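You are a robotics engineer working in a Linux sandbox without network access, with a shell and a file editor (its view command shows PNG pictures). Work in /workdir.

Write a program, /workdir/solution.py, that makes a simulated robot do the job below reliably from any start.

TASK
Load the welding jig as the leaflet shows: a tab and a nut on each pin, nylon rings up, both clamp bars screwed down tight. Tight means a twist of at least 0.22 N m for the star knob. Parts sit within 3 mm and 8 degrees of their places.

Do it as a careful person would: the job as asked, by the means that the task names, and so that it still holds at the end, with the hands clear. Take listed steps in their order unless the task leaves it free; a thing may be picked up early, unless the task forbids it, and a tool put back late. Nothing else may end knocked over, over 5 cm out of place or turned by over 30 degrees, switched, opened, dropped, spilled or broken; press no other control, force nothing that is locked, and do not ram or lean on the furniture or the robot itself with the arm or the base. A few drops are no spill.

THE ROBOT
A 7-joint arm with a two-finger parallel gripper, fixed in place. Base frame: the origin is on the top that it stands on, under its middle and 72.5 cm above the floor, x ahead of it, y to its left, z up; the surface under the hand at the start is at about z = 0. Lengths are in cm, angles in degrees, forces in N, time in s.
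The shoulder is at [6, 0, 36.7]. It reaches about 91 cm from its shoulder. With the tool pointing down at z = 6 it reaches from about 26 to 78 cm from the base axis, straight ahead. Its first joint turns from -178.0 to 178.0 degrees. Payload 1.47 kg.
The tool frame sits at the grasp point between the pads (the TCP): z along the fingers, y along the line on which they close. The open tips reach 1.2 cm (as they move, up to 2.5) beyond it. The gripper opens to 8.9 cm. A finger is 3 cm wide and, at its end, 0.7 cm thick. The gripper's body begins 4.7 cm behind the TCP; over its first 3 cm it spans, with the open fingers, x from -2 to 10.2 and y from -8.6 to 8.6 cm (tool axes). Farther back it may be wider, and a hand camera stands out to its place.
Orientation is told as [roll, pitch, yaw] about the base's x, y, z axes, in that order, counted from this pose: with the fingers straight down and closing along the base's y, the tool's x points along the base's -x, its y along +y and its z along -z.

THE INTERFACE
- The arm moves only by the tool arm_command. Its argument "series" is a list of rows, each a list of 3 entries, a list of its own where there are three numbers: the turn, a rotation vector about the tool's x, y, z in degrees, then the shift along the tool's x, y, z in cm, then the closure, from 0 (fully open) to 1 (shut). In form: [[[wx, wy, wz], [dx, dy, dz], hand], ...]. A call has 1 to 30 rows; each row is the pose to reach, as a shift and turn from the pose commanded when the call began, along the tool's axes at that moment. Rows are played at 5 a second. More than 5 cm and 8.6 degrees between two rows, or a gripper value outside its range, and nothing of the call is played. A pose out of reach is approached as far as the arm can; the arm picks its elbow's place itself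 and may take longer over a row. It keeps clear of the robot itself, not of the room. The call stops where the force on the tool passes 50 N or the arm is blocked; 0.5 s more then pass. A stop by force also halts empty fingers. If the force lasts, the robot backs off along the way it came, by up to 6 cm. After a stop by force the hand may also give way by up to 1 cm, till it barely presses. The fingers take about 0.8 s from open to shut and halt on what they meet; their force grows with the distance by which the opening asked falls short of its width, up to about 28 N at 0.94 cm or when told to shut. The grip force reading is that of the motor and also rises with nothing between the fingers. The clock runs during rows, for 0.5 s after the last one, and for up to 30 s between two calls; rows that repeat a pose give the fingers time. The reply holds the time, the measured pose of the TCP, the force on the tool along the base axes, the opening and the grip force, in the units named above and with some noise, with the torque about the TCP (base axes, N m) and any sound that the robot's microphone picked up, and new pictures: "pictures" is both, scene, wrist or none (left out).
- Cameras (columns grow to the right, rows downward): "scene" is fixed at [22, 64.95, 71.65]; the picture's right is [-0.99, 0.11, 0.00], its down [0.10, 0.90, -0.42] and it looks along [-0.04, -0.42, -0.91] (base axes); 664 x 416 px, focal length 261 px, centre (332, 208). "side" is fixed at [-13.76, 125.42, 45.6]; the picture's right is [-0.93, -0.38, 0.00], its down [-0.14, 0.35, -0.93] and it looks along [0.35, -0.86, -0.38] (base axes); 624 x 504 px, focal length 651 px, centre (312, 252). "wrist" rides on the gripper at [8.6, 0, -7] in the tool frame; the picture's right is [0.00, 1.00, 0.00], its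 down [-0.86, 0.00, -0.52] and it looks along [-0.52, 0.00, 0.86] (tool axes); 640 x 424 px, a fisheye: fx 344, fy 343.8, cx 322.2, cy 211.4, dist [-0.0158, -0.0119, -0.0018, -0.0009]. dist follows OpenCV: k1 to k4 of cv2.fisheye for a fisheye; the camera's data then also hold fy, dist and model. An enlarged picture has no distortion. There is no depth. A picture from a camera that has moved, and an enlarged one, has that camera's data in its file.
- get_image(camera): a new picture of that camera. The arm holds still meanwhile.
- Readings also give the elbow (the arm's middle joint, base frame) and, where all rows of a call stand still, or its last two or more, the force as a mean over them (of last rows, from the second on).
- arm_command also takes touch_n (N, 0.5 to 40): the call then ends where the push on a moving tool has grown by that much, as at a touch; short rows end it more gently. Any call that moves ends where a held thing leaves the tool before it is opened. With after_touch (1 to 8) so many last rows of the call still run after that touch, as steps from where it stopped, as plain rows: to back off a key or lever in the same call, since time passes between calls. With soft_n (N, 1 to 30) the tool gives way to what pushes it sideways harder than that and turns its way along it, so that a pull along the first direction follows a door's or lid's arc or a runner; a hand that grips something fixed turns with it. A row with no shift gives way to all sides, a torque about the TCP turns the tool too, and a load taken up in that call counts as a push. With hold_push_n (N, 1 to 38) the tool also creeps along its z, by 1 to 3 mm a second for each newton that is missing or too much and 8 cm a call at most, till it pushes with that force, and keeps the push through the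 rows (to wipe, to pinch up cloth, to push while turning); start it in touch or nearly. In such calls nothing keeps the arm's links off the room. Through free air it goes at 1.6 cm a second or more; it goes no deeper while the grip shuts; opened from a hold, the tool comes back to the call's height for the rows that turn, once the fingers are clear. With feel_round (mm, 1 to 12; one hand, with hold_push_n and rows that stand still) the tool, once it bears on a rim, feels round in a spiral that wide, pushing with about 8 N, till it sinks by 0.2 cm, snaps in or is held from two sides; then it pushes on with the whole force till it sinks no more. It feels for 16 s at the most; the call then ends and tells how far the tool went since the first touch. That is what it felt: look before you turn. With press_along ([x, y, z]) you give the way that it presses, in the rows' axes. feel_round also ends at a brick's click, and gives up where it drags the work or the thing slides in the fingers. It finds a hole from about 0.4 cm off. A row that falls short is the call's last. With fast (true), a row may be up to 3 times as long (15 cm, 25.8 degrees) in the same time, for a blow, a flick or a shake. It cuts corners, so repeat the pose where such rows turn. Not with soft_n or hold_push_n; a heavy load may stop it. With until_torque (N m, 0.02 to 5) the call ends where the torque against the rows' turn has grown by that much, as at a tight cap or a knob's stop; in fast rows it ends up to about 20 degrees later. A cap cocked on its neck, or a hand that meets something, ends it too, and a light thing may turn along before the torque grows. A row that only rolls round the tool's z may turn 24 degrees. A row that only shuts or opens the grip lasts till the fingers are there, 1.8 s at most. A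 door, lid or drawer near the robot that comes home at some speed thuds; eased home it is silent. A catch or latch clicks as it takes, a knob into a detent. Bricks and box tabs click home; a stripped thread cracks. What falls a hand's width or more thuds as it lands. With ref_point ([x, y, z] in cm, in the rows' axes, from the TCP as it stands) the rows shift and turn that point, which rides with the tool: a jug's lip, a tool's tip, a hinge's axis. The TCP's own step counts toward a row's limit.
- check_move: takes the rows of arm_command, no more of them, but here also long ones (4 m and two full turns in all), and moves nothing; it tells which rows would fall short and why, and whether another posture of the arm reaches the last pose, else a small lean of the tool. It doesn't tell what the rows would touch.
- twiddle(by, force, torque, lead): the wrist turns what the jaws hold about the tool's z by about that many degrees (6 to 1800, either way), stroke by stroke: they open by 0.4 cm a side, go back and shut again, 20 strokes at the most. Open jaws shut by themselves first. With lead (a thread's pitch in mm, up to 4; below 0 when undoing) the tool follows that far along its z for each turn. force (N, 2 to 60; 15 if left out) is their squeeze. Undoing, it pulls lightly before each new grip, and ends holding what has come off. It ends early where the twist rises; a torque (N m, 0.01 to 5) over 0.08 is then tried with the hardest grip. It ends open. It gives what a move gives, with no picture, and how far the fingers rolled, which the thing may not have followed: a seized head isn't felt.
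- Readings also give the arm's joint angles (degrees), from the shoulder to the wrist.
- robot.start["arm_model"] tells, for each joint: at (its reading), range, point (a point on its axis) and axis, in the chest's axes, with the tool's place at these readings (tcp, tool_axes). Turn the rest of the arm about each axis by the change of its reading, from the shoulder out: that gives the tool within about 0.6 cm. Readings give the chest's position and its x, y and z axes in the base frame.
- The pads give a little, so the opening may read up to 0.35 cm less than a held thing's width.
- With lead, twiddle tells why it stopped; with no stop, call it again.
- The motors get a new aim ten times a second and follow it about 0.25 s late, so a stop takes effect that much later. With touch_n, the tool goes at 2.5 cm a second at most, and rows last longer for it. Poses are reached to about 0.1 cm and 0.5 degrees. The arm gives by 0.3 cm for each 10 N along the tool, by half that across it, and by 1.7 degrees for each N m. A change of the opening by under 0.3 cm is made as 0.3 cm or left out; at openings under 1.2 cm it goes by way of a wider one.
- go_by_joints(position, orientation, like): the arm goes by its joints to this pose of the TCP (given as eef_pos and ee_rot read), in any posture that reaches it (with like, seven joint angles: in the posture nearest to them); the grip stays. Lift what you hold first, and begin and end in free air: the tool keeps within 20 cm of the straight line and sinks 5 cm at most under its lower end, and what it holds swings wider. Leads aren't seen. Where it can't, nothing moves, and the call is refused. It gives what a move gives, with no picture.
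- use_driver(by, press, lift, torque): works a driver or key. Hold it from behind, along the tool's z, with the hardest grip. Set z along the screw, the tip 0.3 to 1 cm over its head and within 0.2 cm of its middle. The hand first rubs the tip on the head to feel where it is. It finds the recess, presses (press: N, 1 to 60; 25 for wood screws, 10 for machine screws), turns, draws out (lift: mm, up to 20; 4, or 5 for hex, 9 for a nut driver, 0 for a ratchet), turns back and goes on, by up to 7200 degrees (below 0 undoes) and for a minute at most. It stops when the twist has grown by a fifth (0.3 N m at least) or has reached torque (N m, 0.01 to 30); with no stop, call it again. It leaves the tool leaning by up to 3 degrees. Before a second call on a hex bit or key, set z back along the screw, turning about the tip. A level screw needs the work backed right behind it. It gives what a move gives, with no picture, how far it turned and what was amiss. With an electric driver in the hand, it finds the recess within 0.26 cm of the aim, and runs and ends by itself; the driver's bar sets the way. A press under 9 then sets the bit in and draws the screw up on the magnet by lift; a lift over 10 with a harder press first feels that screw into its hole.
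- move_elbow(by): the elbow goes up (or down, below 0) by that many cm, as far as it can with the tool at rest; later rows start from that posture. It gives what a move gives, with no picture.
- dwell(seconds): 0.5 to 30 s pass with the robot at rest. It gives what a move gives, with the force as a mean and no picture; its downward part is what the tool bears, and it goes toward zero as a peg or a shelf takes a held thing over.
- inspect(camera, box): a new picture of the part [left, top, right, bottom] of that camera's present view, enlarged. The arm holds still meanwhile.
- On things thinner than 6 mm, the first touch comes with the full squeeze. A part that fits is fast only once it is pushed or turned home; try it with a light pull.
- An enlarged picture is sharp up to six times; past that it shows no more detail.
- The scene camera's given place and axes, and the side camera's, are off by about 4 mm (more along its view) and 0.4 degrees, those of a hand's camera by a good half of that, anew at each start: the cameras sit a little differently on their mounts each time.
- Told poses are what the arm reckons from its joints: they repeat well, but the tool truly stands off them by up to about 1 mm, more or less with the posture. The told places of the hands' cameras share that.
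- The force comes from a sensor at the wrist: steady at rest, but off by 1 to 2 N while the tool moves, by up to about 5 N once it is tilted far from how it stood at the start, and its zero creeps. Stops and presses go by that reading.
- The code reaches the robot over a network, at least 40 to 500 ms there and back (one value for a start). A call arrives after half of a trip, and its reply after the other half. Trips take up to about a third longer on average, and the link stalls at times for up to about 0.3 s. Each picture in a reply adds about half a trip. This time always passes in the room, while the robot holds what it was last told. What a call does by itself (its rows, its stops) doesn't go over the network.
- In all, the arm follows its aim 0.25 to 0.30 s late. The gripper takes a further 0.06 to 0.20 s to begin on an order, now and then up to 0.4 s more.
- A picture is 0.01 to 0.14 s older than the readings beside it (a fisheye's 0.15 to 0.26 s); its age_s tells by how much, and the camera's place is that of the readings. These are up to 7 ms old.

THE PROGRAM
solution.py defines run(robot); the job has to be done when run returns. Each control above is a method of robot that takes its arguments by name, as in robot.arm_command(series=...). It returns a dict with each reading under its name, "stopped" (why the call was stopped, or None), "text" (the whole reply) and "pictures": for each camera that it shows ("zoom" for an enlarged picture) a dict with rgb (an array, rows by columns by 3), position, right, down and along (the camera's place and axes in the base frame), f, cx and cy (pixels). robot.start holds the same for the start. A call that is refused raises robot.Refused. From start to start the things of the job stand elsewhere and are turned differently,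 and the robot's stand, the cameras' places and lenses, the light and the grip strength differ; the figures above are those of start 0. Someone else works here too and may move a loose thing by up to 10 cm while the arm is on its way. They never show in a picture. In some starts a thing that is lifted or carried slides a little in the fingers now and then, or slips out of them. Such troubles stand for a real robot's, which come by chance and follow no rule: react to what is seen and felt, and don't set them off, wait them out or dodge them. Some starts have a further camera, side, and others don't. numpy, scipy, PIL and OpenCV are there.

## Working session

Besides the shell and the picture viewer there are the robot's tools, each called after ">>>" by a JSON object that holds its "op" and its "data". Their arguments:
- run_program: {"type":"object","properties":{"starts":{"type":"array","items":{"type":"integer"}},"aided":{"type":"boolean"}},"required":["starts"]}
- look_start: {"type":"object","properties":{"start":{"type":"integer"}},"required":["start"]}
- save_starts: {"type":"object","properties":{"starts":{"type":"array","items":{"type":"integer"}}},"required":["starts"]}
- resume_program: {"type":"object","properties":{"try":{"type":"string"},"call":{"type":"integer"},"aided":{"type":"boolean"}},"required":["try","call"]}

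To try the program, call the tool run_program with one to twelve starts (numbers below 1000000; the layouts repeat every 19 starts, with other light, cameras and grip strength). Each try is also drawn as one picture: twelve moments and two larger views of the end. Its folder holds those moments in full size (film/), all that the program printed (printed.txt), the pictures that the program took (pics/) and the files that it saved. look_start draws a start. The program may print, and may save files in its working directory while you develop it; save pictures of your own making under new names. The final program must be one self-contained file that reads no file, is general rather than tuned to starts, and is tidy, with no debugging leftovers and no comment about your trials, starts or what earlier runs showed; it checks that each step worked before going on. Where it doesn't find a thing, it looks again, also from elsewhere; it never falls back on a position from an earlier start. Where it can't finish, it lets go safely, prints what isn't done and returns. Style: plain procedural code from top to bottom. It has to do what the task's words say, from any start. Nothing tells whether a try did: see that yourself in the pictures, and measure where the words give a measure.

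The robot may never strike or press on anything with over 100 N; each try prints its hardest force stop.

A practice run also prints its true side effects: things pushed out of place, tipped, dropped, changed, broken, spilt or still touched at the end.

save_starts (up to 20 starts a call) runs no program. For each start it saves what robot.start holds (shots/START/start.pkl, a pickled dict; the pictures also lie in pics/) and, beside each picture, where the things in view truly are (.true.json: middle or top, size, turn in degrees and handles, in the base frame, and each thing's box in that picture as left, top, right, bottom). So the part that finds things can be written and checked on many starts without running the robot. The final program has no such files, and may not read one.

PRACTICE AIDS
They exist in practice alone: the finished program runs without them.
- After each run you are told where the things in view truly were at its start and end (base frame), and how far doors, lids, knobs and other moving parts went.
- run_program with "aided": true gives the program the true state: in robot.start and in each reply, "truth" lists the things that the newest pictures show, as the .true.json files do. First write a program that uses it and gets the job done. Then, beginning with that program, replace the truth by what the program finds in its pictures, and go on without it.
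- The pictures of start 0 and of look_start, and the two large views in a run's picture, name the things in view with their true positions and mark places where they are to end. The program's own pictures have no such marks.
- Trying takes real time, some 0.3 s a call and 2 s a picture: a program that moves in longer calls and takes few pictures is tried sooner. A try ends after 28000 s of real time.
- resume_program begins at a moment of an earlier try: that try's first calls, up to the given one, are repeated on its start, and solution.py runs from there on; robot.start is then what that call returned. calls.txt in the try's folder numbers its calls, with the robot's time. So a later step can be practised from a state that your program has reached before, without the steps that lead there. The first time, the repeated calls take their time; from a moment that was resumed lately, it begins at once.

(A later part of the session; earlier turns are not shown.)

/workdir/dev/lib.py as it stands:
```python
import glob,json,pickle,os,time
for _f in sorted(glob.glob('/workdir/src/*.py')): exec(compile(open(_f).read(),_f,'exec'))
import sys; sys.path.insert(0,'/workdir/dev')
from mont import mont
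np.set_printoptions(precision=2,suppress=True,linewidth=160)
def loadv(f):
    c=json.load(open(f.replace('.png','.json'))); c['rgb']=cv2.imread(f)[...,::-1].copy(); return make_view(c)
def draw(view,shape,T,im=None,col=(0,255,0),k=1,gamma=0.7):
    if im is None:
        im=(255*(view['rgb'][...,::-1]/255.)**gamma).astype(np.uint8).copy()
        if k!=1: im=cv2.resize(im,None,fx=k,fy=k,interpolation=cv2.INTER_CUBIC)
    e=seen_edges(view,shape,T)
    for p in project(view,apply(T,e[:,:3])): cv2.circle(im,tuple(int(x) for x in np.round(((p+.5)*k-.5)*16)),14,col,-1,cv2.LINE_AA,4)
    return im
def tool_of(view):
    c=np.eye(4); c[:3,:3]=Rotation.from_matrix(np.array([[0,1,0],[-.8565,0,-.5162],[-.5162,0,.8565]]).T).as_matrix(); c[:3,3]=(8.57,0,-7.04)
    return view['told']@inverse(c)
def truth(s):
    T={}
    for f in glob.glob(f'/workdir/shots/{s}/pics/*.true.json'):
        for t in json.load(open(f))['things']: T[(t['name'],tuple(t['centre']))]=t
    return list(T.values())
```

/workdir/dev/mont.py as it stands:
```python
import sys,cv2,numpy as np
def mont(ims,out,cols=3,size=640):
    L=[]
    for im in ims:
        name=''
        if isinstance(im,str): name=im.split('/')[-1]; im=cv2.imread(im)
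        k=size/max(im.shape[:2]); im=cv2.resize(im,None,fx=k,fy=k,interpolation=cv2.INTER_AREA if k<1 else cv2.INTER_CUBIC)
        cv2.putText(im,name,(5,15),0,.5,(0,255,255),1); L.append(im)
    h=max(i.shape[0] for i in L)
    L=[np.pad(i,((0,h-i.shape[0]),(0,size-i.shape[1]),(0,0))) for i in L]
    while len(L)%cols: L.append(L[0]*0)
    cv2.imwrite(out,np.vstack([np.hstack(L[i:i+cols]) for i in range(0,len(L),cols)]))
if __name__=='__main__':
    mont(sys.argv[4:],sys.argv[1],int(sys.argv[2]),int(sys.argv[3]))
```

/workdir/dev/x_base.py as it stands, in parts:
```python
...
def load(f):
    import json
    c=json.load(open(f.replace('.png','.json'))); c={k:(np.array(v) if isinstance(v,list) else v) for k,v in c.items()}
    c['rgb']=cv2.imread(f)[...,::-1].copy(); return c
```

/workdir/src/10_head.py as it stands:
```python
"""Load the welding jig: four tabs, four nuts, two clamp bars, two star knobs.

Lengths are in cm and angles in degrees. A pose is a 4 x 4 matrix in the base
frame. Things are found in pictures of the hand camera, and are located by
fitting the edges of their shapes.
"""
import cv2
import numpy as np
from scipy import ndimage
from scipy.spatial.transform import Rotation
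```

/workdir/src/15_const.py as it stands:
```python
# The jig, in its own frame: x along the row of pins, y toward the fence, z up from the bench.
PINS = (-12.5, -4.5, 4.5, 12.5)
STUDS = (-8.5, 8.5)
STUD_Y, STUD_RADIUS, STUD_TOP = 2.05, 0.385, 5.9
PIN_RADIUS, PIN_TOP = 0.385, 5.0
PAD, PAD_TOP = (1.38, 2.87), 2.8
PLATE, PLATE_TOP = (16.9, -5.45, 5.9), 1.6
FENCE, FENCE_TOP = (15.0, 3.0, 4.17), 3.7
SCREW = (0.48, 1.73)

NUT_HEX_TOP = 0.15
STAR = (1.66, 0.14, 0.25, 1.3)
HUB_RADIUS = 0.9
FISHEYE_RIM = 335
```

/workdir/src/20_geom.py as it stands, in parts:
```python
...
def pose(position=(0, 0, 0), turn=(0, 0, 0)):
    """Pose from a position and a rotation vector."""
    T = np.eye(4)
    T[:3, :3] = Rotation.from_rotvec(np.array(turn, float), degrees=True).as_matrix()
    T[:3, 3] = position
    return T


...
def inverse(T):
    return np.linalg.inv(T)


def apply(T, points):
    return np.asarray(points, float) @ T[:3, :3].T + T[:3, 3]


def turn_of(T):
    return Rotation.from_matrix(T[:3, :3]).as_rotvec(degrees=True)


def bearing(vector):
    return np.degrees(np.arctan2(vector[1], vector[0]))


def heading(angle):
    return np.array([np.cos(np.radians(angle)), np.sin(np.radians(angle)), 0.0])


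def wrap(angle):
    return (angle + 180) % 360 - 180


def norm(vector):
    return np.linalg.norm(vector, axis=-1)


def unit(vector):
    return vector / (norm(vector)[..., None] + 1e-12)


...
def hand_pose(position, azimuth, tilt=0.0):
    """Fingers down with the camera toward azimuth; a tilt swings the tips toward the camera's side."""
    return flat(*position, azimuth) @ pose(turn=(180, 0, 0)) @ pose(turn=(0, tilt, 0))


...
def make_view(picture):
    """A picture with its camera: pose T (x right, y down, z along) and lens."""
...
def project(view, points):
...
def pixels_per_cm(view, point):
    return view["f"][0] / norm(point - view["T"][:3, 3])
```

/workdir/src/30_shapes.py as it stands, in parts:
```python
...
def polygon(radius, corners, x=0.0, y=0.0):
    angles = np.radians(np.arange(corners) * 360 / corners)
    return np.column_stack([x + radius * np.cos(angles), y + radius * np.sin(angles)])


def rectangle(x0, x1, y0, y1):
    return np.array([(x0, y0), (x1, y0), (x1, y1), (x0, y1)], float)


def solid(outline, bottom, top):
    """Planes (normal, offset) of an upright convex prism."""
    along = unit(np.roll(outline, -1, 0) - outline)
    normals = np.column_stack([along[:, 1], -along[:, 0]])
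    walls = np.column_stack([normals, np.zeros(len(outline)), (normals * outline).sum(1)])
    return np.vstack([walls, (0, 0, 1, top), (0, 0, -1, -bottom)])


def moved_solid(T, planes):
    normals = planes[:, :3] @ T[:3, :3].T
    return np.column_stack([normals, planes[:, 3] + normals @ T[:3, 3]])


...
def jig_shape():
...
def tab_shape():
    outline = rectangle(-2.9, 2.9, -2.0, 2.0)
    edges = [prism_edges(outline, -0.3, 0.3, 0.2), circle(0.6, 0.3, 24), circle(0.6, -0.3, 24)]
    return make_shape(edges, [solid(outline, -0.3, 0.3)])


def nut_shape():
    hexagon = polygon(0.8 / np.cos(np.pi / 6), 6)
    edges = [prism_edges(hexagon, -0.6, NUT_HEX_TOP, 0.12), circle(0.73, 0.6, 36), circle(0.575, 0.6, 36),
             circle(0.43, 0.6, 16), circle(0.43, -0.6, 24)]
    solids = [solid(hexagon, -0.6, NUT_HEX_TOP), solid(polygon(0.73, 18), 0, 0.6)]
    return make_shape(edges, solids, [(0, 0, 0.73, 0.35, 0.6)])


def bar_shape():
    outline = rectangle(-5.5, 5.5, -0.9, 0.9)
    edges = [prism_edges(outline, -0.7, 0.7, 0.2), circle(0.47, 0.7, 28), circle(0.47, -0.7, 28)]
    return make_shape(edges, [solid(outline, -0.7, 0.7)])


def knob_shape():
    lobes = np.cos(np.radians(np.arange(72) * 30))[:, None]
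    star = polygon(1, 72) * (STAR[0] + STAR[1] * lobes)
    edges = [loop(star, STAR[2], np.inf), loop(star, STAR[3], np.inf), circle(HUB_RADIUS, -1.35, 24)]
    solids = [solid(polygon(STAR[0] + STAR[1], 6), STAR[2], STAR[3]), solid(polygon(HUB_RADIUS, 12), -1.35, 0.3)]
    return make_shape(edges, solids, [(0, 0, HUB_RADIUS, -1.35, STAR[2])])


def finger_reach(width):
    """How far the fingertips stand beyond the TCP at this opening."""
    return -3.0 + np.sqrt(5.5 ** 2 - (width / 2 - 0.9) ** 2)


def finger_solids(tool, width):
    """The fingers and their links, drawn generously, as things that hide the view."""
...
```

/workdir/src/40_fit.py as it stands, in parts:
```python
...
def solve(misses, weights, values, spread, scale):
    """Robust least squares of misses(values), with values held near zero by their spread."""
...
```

View /workdir/tmp/a.png

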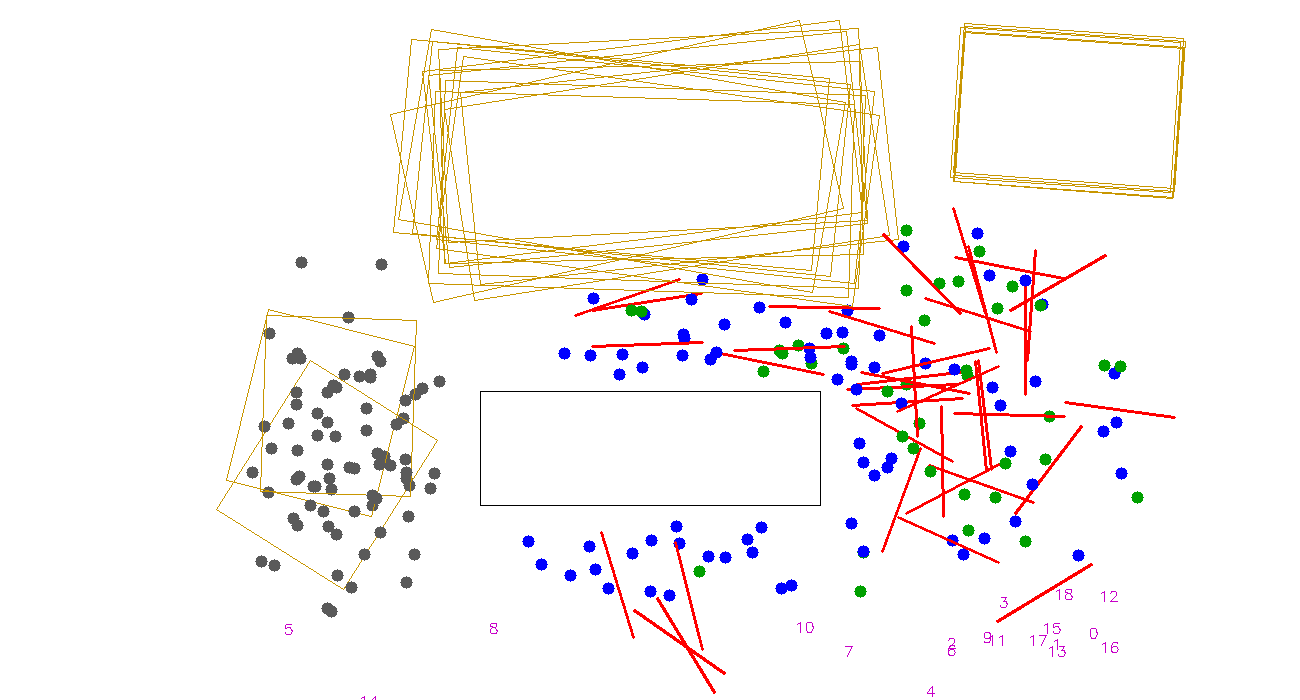

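```bash
cd /workdir; cat > src/60_arm.py <<'E'
# ---------------------------------------------------------------- reach and clearance

def arm_pose(model, joints):
    """Tool pose at these joint angles, with a point on each joint's axis and the axes."""
    turns = Rotation.from_rotvec(model["axis"] * (joints - model["at"])[:, None], degrees=True).as_matrix()
    T, points, axes = np.eye(4), [], []
    for turn, point, axis in zip(turns, model["point"], model["axis"]):
        points.append(T[:3, :3] @ point + T[:3, 3])
        axes.append(T[:3, :3] @ axis)
        step = np.eye(4)
        step[:3, :3], step[:3, 3] = turn, point - turn @ point
        T = T @ step
    return T @ model["tool"], np.array(points), np.array(axes)


def read_arm_model(start):
    told, chest = start["arm_model"], np.array(start["chest position"])
    tool = pose(np.array(told["tcp"]) + chest)
    tool[:3, :3] = Rotation.from_matrix(np.array(told["tool_axes"]).T).as_matrix()
    return {"at": np.array(told["at"]), "range": np.array(told["range"]), "tool": tool,
            "point": np.array(told["point"]) + chest, "axis": unit(np.array(told["axis"]))}


def twist_of(tool):
    """Where the camera points, counted from straight away from the first joint."""
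    wrist = apply(tool, (0, 0, -WRIST_LENGTH))
    return wrap(bearing(tool[:3, 1]) + 90 - bearing(wrist - SHOULDER))


def posture(job, tool):
    """Joint angles with the elbow straight up that reach the pose with some reserve, or None."""
    model = job["model"]
    joints = np.array([bearing(apply(tool, (0, 0, -WRIST_LENGTH)) - SHOULDER), 25, 0, 120, 0, 35, -twist_of(tool)])
    used = [0, 1, 3, 4, 5, 6]
    for _ in range(30):
        now, points, axes = arm_pose(model, joints)
        miss = np.r_[tool[:3, 3] - now[:3, 3], 20 * np.radians(turn_of(tool @ inverse(now)))]
        if norm(miss) < 0.15:
            inside = (joints > model["range"][:, 0] + JOINT_RESERVE) & (joints < model["range"][:, 1] - JOINT_RESERVE)
            return joints if inside.all() else None
        slope = np.hstack([np.cross(axes, now[:3, 3] - points), 20 * axes])[used].T
        step = np.degrees(np.linalg.solve(slope.T @ slope + 2 * np.eye(6), slope.T @ miss))
        joints[used] += step * min(1, 25 / np.abs(step).max())
    return None


def box_points(xs, ys, zs, step):
    ticks = [np.linspace(low, high, int(np.ceil(abs(high - low) / step)) + 1) for low, high in (xs, ys, zs)]
    return np.stack(np.meshgrid(*ticks), -1).reshape(-1, 3)


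@functools.lru_cache(maxsize=64)
def hand_points(width):
    """Points that fill the fingers, the gripper and its camera, in the tool frame."""
    tip, inner = finger_reach(width), width / 2
    finger = np.vstack([box_points((-1.5, 1.5), (inner, inner + 0.7), (tip - 2.2, tip), 0.75),
                        box_points((-1.2, 1.2), (inner + 1.35, inner + 1.35), (tip - 3.7, tip - 1.3), 0.8),
                        box_points((-1.6, 1.6), (inner, inner + 1.9), (tip - 5.2, tip - 3.8), 1.6),
                        box_points((-1, 1), (inner + 3, max(6.3, inner + 4.2)), (tip - 7.5, tip - 5.8), 2)])
    return np.vstack([finger, finger * (1, -1, 1), box_points((-2.2, 2.2), (-6, 6), (-8, -4.7), 3),
                      box_points((-3.8, 3.8), (-5.5, 5.5), (-17, -11), 4), box_points((-5.6, -5.6), (-2, 2), (-13, -8), 3),
                      box_points((7.4, 10.6), (-2.2, 2.2), (-11, -6.3), 2.4), box_points((-4, 4), (-4, 4), (-29, -21), 4)])


def obstacle(planes, margin):
    return {"planes": planes, "margin": margin}


def robot_body():
    """The robot's own foot, slab, column and mast."""
    return [obstacle(solid(polygon(13.5, 12), 0, 7), 0.5), obstacle(solid(rectangle(-14.5, 14, -14, 21), 7, 10), 0.9),
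            obstacle(solid(polygon(7, 12, 6, 0), 10, 44), 2.0), obstacle(solid(polygon(6, 8, -8, 15), 10, 130), 2.0)]


def clearance(points, obstacles):
    """Least distance of the points from the obstacles, beyond the margin that each needs."""
    least = np.inf
    middle = points.mean(0)
    radius = norm(points - middle).max()
    for thing in obstacles:
        planes = thing["planes"]
        if (planes[:, :3] @ middle - planes[:, 3]).max() - radius - thing["margin"] < least:
            least = min(least, (points @ planes[:, :3].T - planes[:, 3]).max(1).min() - thing["margin"])
    return least


def surroundings(job, without=None):
    """Everything that the hand has to keep clear of."""
    things = job["fixed"] + [obstacle(np.array([(0, 0, 1.0, 0)]), 0.05)]
    if job["jig"] is not None:
        things = things + [obstacle(moved_solid(job["jig"], planes), 0.05) for planes in JIG["solids"]]
    for part in job["parts"]:
        if part is not without and part is not job["held"]:
            margin = 0.05 if part["placed"] else 0.25
            things = things + [obstacle(moved_solid(part["T"], planes), margin) for planes in SHAPES[part["kind"]]["solids"]]
    return things


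def room_at(job, tool, widths, obstacles):
    """Clearance of the hand and the forearm at this pose; far below zero where the arm can't get there."""
    room = min(clearance(apply(tool, hand_points(round(width, 1))), obstacles) for width in widths)
    if room < 0:
        return room
    joints = posture(job, tool)
    if joints is None:
        return -10.0
    points = arm_pose(job["model"], joints)[1]
    forearm = np.linspace(points[3], points[5], 8)
    return min(room, clearance(forearm, obstacles) - FOREARM_RADIUS)


E
cat > src/70_move.py <<'E'
# ---------------------------------------------------------------- moving the arm

def take_reading(job, reply, planned=None):
    """Note a reply. The commanded pose is the planned one, or where the tool is if it fell short of that."""
    tool = pose(reply["eef_pos"])
    tool[:3, :3] = Rotation.from_euler("xyz", reply["ee_rot"], degrees=True).as_matrix() @ TOOL_DOWN
    job.update(reply=reply, tool=tool, width=reply["width"], commanded=tool)
    if planned is not None and not reply["stopped"] and is_near(planned, tool, 0.35, 1.5):
        job["commanded"] = between(planned, tool, 0.25)
    return reply


def is_near(first, second, distance, angle):
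    return norm(first[:3, 3] - second[:3, 3]) <= distance and norm(turn_of(inverse(first) @ second)) <= angle


def between(first, second, share):
    step = inverse(first) @ second
    return first @ pose(share * step[:3, 3], share * turn_of(step))


def stepped(start, waypoints, stride):
    """Poses through the waypoints, at most a stride and 8 degrees apart."""
    poses = []
    for goal in waypoints:
        step = inverse(start) @ goal
        count = int(max(1, np.ceil(norm(step[:3, 3]) / stride), np.ceil(norm(turn_of(step)) / 8)))
        poses += [between(start, goal, (i + 1) / count) for i in range(count)]
        start = goal
    return poses


def rows_for(start, poses, opening):
    steps = [inverse(start) @ T for T in poses]
    closure = float(np.clip(1 - opening / FULL_OPENING, 0, 1))
    return [[turn_of(step).tolist(), step[:3, 3].tolist(), closure] for step in steps]


def follow(job, waypoints, stride=4.5, **options):
    """Move through the waypoints. True if the tool got to the last one without a stop."""
    poses = stepped(job["commanded"], waypoints, stride)
    if "touch_n" not in options:
        poses.append(poses[-1])
    while poses:
        start = job["commanded"]
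        count = next((i for i, T in enumerate(poses[:30]) if not is_near(start, T, np.inf, 160)), min(30, len(poses)))
        reply = job["robot"].arm_command(series=rows_for(start, poses[:count], job["opening"]), **options)
        take_reading(job, reply, poses[count - 1])
        if reply["stopped"] or not is_near(poses[count - 1], job["tool"], 0.8, 3):
            return False
        poses = poses[count:] and stepped(job["commanded"], poses[count:], stride + 0.3)
    return True


def set_opening(job, opening):
    """Open or shut the fingers with the arm at rest."""
    job["opening"] = opening
    here = job["commanded"]
    take_reading(job, job["robot"].arm_command(series=rows_for(here, [here] * 3, opening)), here)


def in_reach(job, waypoints):
    """Ask the robot whether it can follow the waypoints from where it is."""
    poses = waypoints[:-1][::-(-len(waypoints) // 28)] + waypoints[-1:]
    try:
        reply = job["robot"].check_move(series=rows_for(job["commanded"], poses, job["opening"]))
    except job["robot"].Refused:
        return False
    return "fall short" not in reply["text"]


def route(start, goal, height, bow):
    """Up to the height, across (straight, or bowed round the first joint) and down to the goal."""
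    def described(tool):
        azimuth = bearing(tool[:3, 1]) + 90
        outward = bearing(apply(tool, (0, 0, -WRIST_LENGTH)) - SHOULDER)
        slant = turn_of(inverse(hand_pose((0, 0, 0), azimuth)) @ tool)
        return np.r_[tool[:2, 3], bearing(tool[:3, 3] - SHOULDER), norm((tool[:3, 3] - SHOULDER)[:2]),
                     outward + twist_of(tool), max(height, tool[2, 3]), slant]

    first, last = described(start), described(goal)
    count = int(np.ceil(max(norm(last[:2] - first[:2]) / 3.5, abs(last[4] - first[4]) / 7.5, norm(last[6:] - first[6:]) / 7.5, 1)))
    across = []
    for now in np.linspace(first, last, count + 1):
        xy = (1 - bow) * now[:2] + bow * (SHOULDER + now[3] * heading(now[2]))[:2]
        across.append(hand_pose((*xy, now[5]), now[4]) @ pose(turn=now[6:]))
    return stepped(start, across[:1], 3)[:-1], across, stepped(across[-1], [goal], 3)


def route_room(job, up, across, down, obstacles):
    points = hand_points(round(max(job["width"], job["opening"]), 1))
    if job["held"] is not None:
        points = np.vstack([points, apply(job["grip"], SHAPES[job["held"]["kind"]]["edges"][::4, :3])])
    rooms = [clearance(apply(T, points), obstacles) for T in up + down + across[:1] + across[-1:]]
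    return min(rooms + [clearance(apply(T, points), obstacles) - TRAVEL_MARGIN for T in across[1:-1]])


def travel(job, goal):
    """Take the lowest clear route to the goal. True if the tool got there."""
    obstacles = surroundings(job)
    start = job["commanded"]
    if is_near(start, goal, 1.0, 8):
        return follow(job, [goal])
    lowest = min(start[2, 3], goal[2, 3])
    for attempt in range(2):
        for height in [lowest] + [h for h in (7, 9, 11, 13, 16, 20, 26, 34) if h > lowest]:
            for bow in (0, 1, -0.7):
                up, across, down = route(job["commanded"], goal, height, bow)
                if route_room(job, up, across, down, obstacles) >= 0 and in_reach(job, up + across + down):
                    return follow(job, up + across + down, 4.5 if job["held"] is None else 3.6)
        if attempt or not straighten_arm(job):
            break
    return False


def straighten_arm(job):
    """Bring the elbow back to its plain posture, high above everything."""
    return False


def photograph(job, point=None, radius=None):
    """A picture from the hand camera; given a point and a radius, that part enlarged."""
    robot = job["robot"]
    if point is None:
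        picture = robot.get_image(camera="wrist")["pictures"]["wrist"]
    else:
        lens = dict(job["lens"], T=job["tool"] @ job["mount"])
        height, width = lens["rgb"].shape[:2]
        half = int(np.clip(radius * pixels_per_cm(lens, point), 50, height / 2))
        x, y = np.clip(project(lens, point), half, (width - half, height - half)).astype(int).tolist()
        picture = robot.inspect(camera="wrist", box=[x - half, y - half, x + half, y + half])["pictures"]["zoom"]
    view = make_view(picture)
    view["T"] = view["told"] @ job["mount error"]
    view["blocks"] = finger_solids(job["tool"], job["width"])
    return view


def look_at(job, target, distance, lowest=0.0, azimuths=None):
    """Put the camera at this distance from the target, looking at it as steeply as reach and room allow."""
    obstacles = surroundings(job)
    outward = bearing(target - SHOULDER)
    for slant in (10, 22, 34, -8, 46, -20, 56):
        for azimuth in azimuths or [outward + twist for twist in (0, 35, -35, 70, -70, 110, -110, 150, -150)]:
            tool = hand_pose((0, 0, 0), azimuth, CAMERA_SLANT + slant - 20)
            sight = tool[:3, :3] @ job["mount"][:3, :3] @ unit(np.array([0, -0.15, 1]))
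            tool[:3, 3] = target - distance * sight - apply(tool, job["mount"][:3, 3])
            tool[2, 3] = max(tool[2, 3], lowest)
            if room_at(job, tool, [job["opening"]], obstacles) > TRAVEL_MARGIN and travel(job, tool):
                return True
    return False


E
python3 - <<'E'
s=open('/workdir/src/10_head.py').read()
s=s.replace("import cv2\n","import functools\n\nimport cv2\n")
open('/workdir/src/10_head.py','w').write(s)
s=open('/workdir/src/15_const.py').read().rstrip()
s+='''

# The robot.
SHOULDER = np.array([6.0, 0.0, 36.7])
WRIST_LENGTH = 24.7
FOREARM_RADIUS = 6.5
JOINT_RESERVE = np.array([8, 5, 5, 3, 10, 8, 15])
TOOL_DOWN = np.diag([-1.0, 1.0, -1.0])
FULL_OPENING = 8.92
CAMERA_SLANT = 31.0
TRAVEL_MARGIN = 0.8


'''
open('/workdir/src/15_const.py','w').write(s)
s=open('/workdir/src/30_shapes.py').read().rstrip()
s+='''


JIG = jig_shape()
SHAPES = {"tab": tab_shape(), "nut": nut_shape(), "bar": bar_shape(), "knob": knob_shape()}


'''
open('/workdir/src/30_shapes.py','w').write(s)
E
cat > tmp/t.py <<'E'
exec(open('dev/lib.py').read())
d=pickle.load(open('shots/0/start.pkl','rb'))
job={'model':read_arm_model(d)}
print(arm_pose(job['model'],np.array(d['joint angles']))[0])
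print(arm_pose(job['model'],np.array([63.4, 38.9, 5.3, 105.2, -4.5, 36.3, 68.9]))[0][:3,3], '26.66, 52.48, 8.48')
t=time.time()
for p,az,ti in (((78,0,6),0,0),((77,0,6),0,0),((76,0,3),0,0),((26,0,3),0,0),((20,0,3),0,0),((16,-7,3),-35,-35),((72,47,4),20,35),((72,47,4),20,45),((30,20,3),130,20),((26,0,3),90,20),((26,0,3),90,40),((40,0,3),160,0),((40,0,3),160,50)):
    T=hand_pose(p,az,ti); print(p,az,ti,round(twist_of(T)),posture(job,T))
print(time.time()-t, len(hand_points(3.0)))
E
python3 tmp/t.py
```

```text
[[-1.   -0.   -0.   -7.14]
 [-0.    1.    0.   47.27]
 [ 0.    0.   -1.   33.11]
 [ 0.    0.    0.    1.  ]]
[26.63 52.43  8.41] 26.66, 52.48, 8.48
(78, 0, 6) 0 0 0 [ 0.01 78.84  0.   34.66  0.   66.34  0.01]
(77, 0, 6) 0 0 0 [ 0.01 72.51  0.   46.49  0.   60.87  0.01]
(76, 0, 3) 0 0 0 [ 0.01 72.88  0.   50.95  0.   56.09  0.01]
(26, 0, 3) 0 0 0 [  0.04  18.84   0.   177.24  -0.   -16.03   0.05]
(20, 0, 3) 0 0 0 None
(16, -7, 3) -35 -35 0 [-34.94  20.39   0.   164.17   0.08  30.45  -0.01]
(72, 47, 4) 20 35 -19 [ 35.84  80.8    0.    47.88 -27.92  19.4   39.63]
(72, 47, 4) 20 45 -20 [ 33.64  80.3    0.    50.65 -63.91  10.71  73.23]
(30, 20, 3) 130 20 105 [  36.26   23.24    0.    149.16   66.84   21.79 -159.23]
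(26, 0, 3) 90 20 113 None
(26, 0, 3) 90 40 128 None
(40, 0, 3) 160 0 160 [   0.01   23.76    0.    152.8     0.01    3.45 -159.99]
(40, 0, 3) 160 50 167 None
0.011845588684082031 316
```

```bash
cd /workdir && ls -la . src dev runs && cat src/10_head.py src/15_const.py src/20_geom.py src/30_shapes.py
```

```text
.:
total 64
drwxr-xr-x  9 agent agent  4096 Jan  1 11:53 .
drwxr-xr-x 22 root  root   4096 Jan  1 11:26 ..
drwxr-xr-x  2 agent agent  4096 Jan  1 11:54 dev
-rw-r--r--  1 agent agent   567 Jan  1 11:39 lst.py
drwxr-xr-x  2 agent agent  4096 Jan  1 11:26 pics
drwxr-xr-x  9 agent agent  4096 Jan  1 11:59 runs
-rw-r--r--  1 agent agent   868 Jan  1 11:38 sheet.py
drwxr-xr-x 21 agent agent  4096 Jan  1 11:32 shots
-rw-r--r--  1 agent agent 18417 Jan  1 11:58 solution.py
drwxr-xr-x  2 agent agent  4096 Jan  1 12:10 src
drwxr-xr-x  3 agent agent  4096 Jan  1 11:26 start0
drwxr-xr-x  2 agent agent  4096 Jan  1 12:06 tmp

dev:
total 24
drwxr-xr-x 2 agent agent 4096 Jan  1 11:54 .
drwxr-xr-x 9 agent agent 4096 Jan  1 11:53 ..
-rw-r--r-- 1 agent agent 1185 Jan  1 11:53 lib.py
-rw-r--r-- 1 agent agent  700 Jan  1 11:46 mont.py
-rw-r--r-- 1 agent agent 2222 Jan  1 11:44 x_base.py
-rw-r--r-- 1 agent agent 1335 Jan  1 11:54 x_exp.py

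runs:
total 36
drwxr-xr-x 9 agent agent 4096 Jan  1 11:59 .
drwxr-xr-x 9 agent agent 4096 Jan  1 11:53 ..
drwxr-xr-x 3 agent agent 4096 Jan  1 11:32 002_start1
drwxr-xr-x 4 agent agent 4096 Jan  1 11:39 003_start0
drwxr-xr-x 4 agent agent 4096 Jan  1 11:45 004_start0
drwxr-xr-x 4 agent agent 4096 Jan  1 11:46 005_start0
drwxr-xr-x 4 agent agent 4096 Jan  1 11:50 006_start18
drwxr-xr-x 4 agent agent 4096 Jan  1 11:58 007_start0
drwxr-xr-x 4 agent agent 4096 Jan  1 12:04 008_start0

src:
total 56
drwxr-xr-x 2 agent agent 4096 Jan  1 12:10 .
drwxr-xr-x 9 agent agent 4096 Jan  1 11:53 ..
-rw-r--r-- 1 agent agent  392 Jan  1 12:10 10_head.py
-rw-r--r-- 1 agent agent  698 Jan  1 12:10 15_const.py
-rw-r--r-- 1 agent agent 3377 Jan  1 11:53 20_geom.py
-rw-r--r-- 1 agent agent 5578 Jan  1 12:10 30_shapes.py
-rw-r--r-- 1 agent agent 6051 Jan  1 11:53 40_fit.py
-rw-r--r-- 1 agent agent 1732 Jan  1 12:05 50_find.py
-rw-r--r-- 1 agent agent 5418 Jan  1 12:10 60_arm.py
-rw-r--r-- 1 agent agent 7103 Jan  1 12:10 70_move.py
"""Load the welding jig: four tabs, four nuts, two clamp bars, two star knobs.

Lengths are in cm and angles in degrees. A pose is a 4 x 4 matrix in the base
frame. Things are found in pictures of the hand camera, and are located by
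fitting the edges of their shapes.
"""
import functools

import cv2
import numpy as np
from scipy import ndimage
from scipy.spatial.transform import Rotation

# The jig, in its own frame: x along the row of pins, y toward the fence, z up from the bench.
PINS = (-12.5, -4.5, 4.5, 12.5)
STUDS = (-8.5, 8.5)
STUD_Y, STUD_RADIUS, STUD_TOP = 2.05, 0.385, 5.9
PIN_RADIUS, PIN_TOP = 0.385, 5.0
PAD, PAD_TOP = (1.38, 2.87), 2.8
PLATE, PLATE_TOP = (16.9, -5.45, 5.9), 1.6
FENCE, FENCE_TOP = (15.0, 3.0, 4.17), 3.7
SCREW = (0.48, 1.73)

NUT_HEX_TOP = 0.15
STAR = (1.66, 0.14, 0.25, 1.3)
HUB_RADIUS = 0.9
FISHEYE_RIM = 335

# The robot.
SHOULDER = np.array([6.0, 0.0, 36.7])
WRIST_LENGTH = 24.7
FOREARM_RADIUS = 6.5
JOINT_RESERVE = np.array([8, 5, 5, 3, 10, 8, 15])
TOOL_DOWN = np.diag([-1.0, 1.0, -1.0])
FULL_OPENING = 8.92
CAMERA_SLANT = 31.0
TRAVEL_MARGIN = 0.8


# ---------------------------------------------------------------- geometry

def pose(position=(0, 0, 0), turn=(0, 0, 0)):
    """Pose from a position and a rotation vector."""
    T = np.eye(4)
    T[:3, :3] = Rotation.from_rotvec(np.array(turn, float), degrees=True).as_matrix()
    T[:3, 3] = position
    return T


def flat(x, y, z=0.0, yaw=0.0):
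    return pose((x, y, z), (0, 0, yaw))


def inverse(T):
    return np.linalg.inv(T)


def apply(T, points):
    return np.asarray(points, float) @ T[:3, :3].T + T[:3, 3]


def turn_of(T):
    return Rotation.from_matrix(T[:3, :3]).as_rotvec(degrees=True)


def bearing(vector):
    return np.degrees(np.arctan2(vector[1], vector[0]))


def heading(angle):
    return np.array([np.cos(np.radians(angle)), np.sin(np.radians(angle)), 0.0])


def wrap(angle):
    return (angle + 180) % 360 - 180


def norm(vector):
    return np.linalg.norm(vector, axis=-1)


def unit(vector):
    return vector / (norm(vector)[..., None] + 1e-12)


def raised(T, height):
    return flat(0, 0, height) @ T


def lean_of(T):
    """Angle between the z axis of a pose and the vertical."""
    return np.degrees(np.arccos(np.clip(T[2, 2], -1, 1)))


def hand_pose(position, azimuth, tilt=0.0):
    """Fingers down with the camera toward azimuth; a tilt swings the tips toward the camera's side."""
    return flat(*position, azimuth) @ pose(turn=(180, 0, 0)) @ pose(turn=(0, tilt, 0))


# ---------------------------------------------------------------- cameras

def make_view(picture):
    """A picture with its camera: pose T (x right, y down, z along) and lens."""
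    T = np.eye(4)
    axes = np.column_stack([picture["right"], picture["down"], picture["along"]])
    T[:3, :3] = Rotation.from_matrix(axes).as_matrix()
    T[:3, 3] = picture["position"]
    return {"rgb": picture["rgb"], "T": T, "told": T, "blocks": [],
            "f": np.array([picture["f"], picture.get("fy", picture["f"])]),
            "centre": np.array([picture["cx"], picture["cy"]]) - 0.5,
            "dist": picture["dist"] if picture.get("model") == "fisheye" else None}


def project(view, points):
    local = (np.asarray(points, float) - view["T"][:3, 3]) @ view["T"][:3, :3]
    xy, z = local[..., :2], local[..., 2:]
    if view["dist"] is None:
        return view["centre"] + view["f"] * xy / np.maximum(z, 1e-3)
    radius = norm(xy)[..., None] + 1e-9
    angle = np.minimum(np.arctan2(radius, z), 1.35)
    angle = angle * (1 + sum(k * angle ** (2 * i + 2) for i, k in enumerate(view["dist"])))
    return view["centre"] + view["f"] * xy * angle / radius


def in_picture(view, pixels, margin=3):
    height, width = view["rgb"].shape[:2]
    inside = ((pixels >= margin) & (pixels <= np.array([width, height]) - 1 - margin)).all(-1)
    if view["dist"] is not None:
        inside &= norm(pixels - view["centre"]) < FISHEYE_RIM
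    return inside


def sample(image, pixels):
    """Values of an image at an array of pixel positions."""
    rows = np.asarray(pixels, np.float32).reshape(-1, 2)
    padded = np.resize(rows, (-(-len(rows) // 512), 512, 2))
    values = cv2.remap(image, padded, None, cv2.INTER_LINEAR, borderMode=cv2.BORDER_REPLICATE)
    return values.reshape(-1, *image.shape[2:])[:len(rows)].reshape(*pixels.shape[:-1], *image.shape[2:])


def pixels_per_cm(view, point):
    return view["f"][0] / norm(point - view["T"][:3, 3])


# ---------------------------------------------------------------- shapes
# A shape holds edge points with their tangents, upright round rods (x, y, radius,
# bottom, top), whose outline depends on the view, and convex solids that hide things.

def polygon(radius, corners, x=0.0, y=0.0):
    angles = np.radians(np.arange(corners) * 360 / corners)
    return np.column_stack([x + radius * np.cos(angles), y + radius * np.sin(angles)])


def rectangle(x0, x1, y0, y1):
    return np.array([(x0, y0), (x1, y0), (x1, y1), (x0, y1)], float)


def solid(outline, bottom, top):
    """Planes (normal, offset) of an upright convex prism."""
    along = unit(np.roll(outline, -1, 0) - outline)
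    normals = np.column_stack([along[:, 1], -along[:, 0]])
    walls = np.column_stack([normals, np.zeros(len(outline)), (normals * outline).sum(1)])
    return np.vstack([walls, (0, 0, 1, top), (0, 0, -1, -bottom)])


def moved_solid(T, planes):
    normals = planes[:, :3] @ T[:3, :3].T
    return np.column_stack([normals, planes[:, 3] + normals @ T[:3, 3]])


def line(start, end, step):
    start, end = np.array(start, float), np.array(end, float)
    count = max(1, round(norm(end - start) / step))
    points = start + (np.arange(count)[:, None] + 0.5) / count * (end - start)
    return np.hstack([points, np.tile(unit(end - start), (count, 1))])


def loop(outline, z, step):
    return np.vstack([line((*a, z), (*b, z), step) for a, b in zip(outline, np.roll(outline, -1, 0))])


def circle(radius, z, count, x=0.0, y=0.0):
    return loop(polygon(radius / np.cos(np.pi / count), count, x, y), z, np.inf)


def prism_edges(outline, bottom, top, step):
    uprights = [line((*corner, bottom), (*corner, top), step) for corner in outline]
    return np.vstack([loop(outline, bottom, step), loop(outline, top, step)] + uprights)


def make_shape(edges, solids, rods=()):
    return {"edges": np.vstack(edges), "solids": list(solids), "rods": list(rods)}


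def jig_shape():
    plate = rectangle(-PLATE[0], PLATE[0], PLATE[1], PLATE[2])
    fence = rectangle(-FENCE[0], FENCE[0], FENCE[1], FENCE[2])
    edges = [loop(plate, PLATE_TOP, 0.5), line((-FENCE[0], FENCE[2], FENCE_TOP), (FENCE[0], FENCE[2], FENCE_TOP), 1.0)]
    solids = [solid(plate, 0, PLATE_TOP), solid(fence, PLATE_TOP, FENCE_TOP)]
    rods = []
    for x in (1 - PLATE[0], PLATE[0] - 1):
        edges += [circle(SCREW[0], SCREW[1], 12, x, y) for y in (PLATE[1] + 1, PLATE[2] - 1)]
    for x in PINS:
        pad = rectangle(x - PAD[0], x + PAD[0], -PAD[1], PAD[1])
        edges.append(prism_edges(pad, PLATE_TOP, PAD_TOP, 0.35))
        solids += [solid(pad, PLATE_TOP, PAD_TOP), solid(polygon(PIN_RADIUS, 8, x), PAD_TOP, PIN_TOP)]
        rods.append((x, 0, PIN_RADIUS, PAD_TOP + 0.8, PIN_TOP - 0.5))
    for x in STUDS:
        solids.append(solid(polygon(STUD_RADIUS, 8, x, STUD_Y), PLATE_TOP, STUD_TOP))
        rods.append((x, STUD_Y, STUD_RADIUS, PLATE_TOP + 0.3, STUD_TOP - 0.3))
    return make_shape(edges, solids, rods)


def tab_shape():
    outline = rectangle(-2.9, 2.9, -2.0, 2.0)
    edges = [prism_edges(outline, -0.3, 0.3, 0.2), circle(0.6, 0.3, 24), circle(0.6, -0.3, 24)]
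    return make_shape(edges, [solid(outline, -0.3, 0.3)])


def nut_shape():
    hexagon = polygon(0.8 / np.cos(np.pi / 6), 6)
    edges = [prism_edges(hexagon, -0.6, NUT_HEX_TOP, 0.12), circle(0.73, 0.6, 36), circle(0.575, 0.6, 36),
             circle(0.43, 0.6, 16), circle(0.43, -0.6, 24)]
    solids = [solid(hexagon, -0.6, NUT_HEX_TOP), solid(polygon(0.73, 18), 0, 0.6)]
    return make_shape(edges, solids, [(0, 0, 0.73, 0.35, 0.6)])


def bar_shape():
    outline = rectangle(-5.5, 5.5, -0.9, 0.9)
    edges = [prism_edges(outline, -0.7, 0.7, 0.2), circle(0.47, 0.7, 28), circle(0.47, -0.7, 28)]
    return make_shape(edges, [solid(outline, -0.7, 0.7)])


def knob_shape():
    lobes = np.cos(np.radians(np.arange(72) * 30))[:, None]
    star = polygon(1, 72) * (STAR[0] + STAR[1] * lobes)
    edges = [loop(star, STAR[2], np.inf), loop(star, STAR[3], np.inf), circle(HUB_RADIUS, -1.35, 24)]
    solids = [solid(polygon(STAR[0] + STAR[1], 6), STAR[2], STAR[3]), solid(polygon(HUB_RADIUS, 12), -1.35, 0.3)]
    return make_shape(edges, solids, [(0, 0, HUB_RADIUS, -1.35, STAR[2])])


def finger_reach(width):
    """How far the fingertips stand beyond the TCP at this opening."""
    return -3.0 + np.sqrt(5.5 ** 2 - (width / 2 - 0.9) ** 2)


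def finger_solids(tool, width):
    """The fingers and their links, drawn generously, as things that hide the view."""
    tip, inner = finger_reach(width), width / 2 - 0.02
    pieces = [(1.7, inner, inner + 0.9, tip - 5.5, tip + 0.2), (1.5, inner + 0.3, inner + 1.6, tip - 5.5, tip - 1.0),
              (1.8, inner + 0.1, inner + 3.0, tip - 7.0, tip - 3.4), (1.4, inner + 0.1, inner + 6.0, tip - 9.0, tip - 4.6)]
    return [moved_solid(tool, solid(rectangle(-half, half, *sorted((side * near, side * far))), back, front))
            for half, near, far, back, front in pieces for side in (-1, 1)]


def hidden(points, eye, solids, slack=0.04):
    """Which points lie behind one of the solids, seen from the eye."""
    rays = eye - points
    result = np.zeros(len(points), bool)
    for planes in solids:
        rate = rays @ planes[:, :3].T + 1e-12
        meet = (planes[:, 3] - slack - points @ planes[:, :3].T) / rate
        result |= np.where(rate < 0, meet, 0).max(1).clip(0) < np.where(rate > 0, meet, 1).min(1).clip(None, 1)
    return result


JIG = jig_shape()
SHAPES = {"tab": tab_shape(), "nut": nut_shape(), "bar": bar_shape(), "knob": knob_shape()}
```

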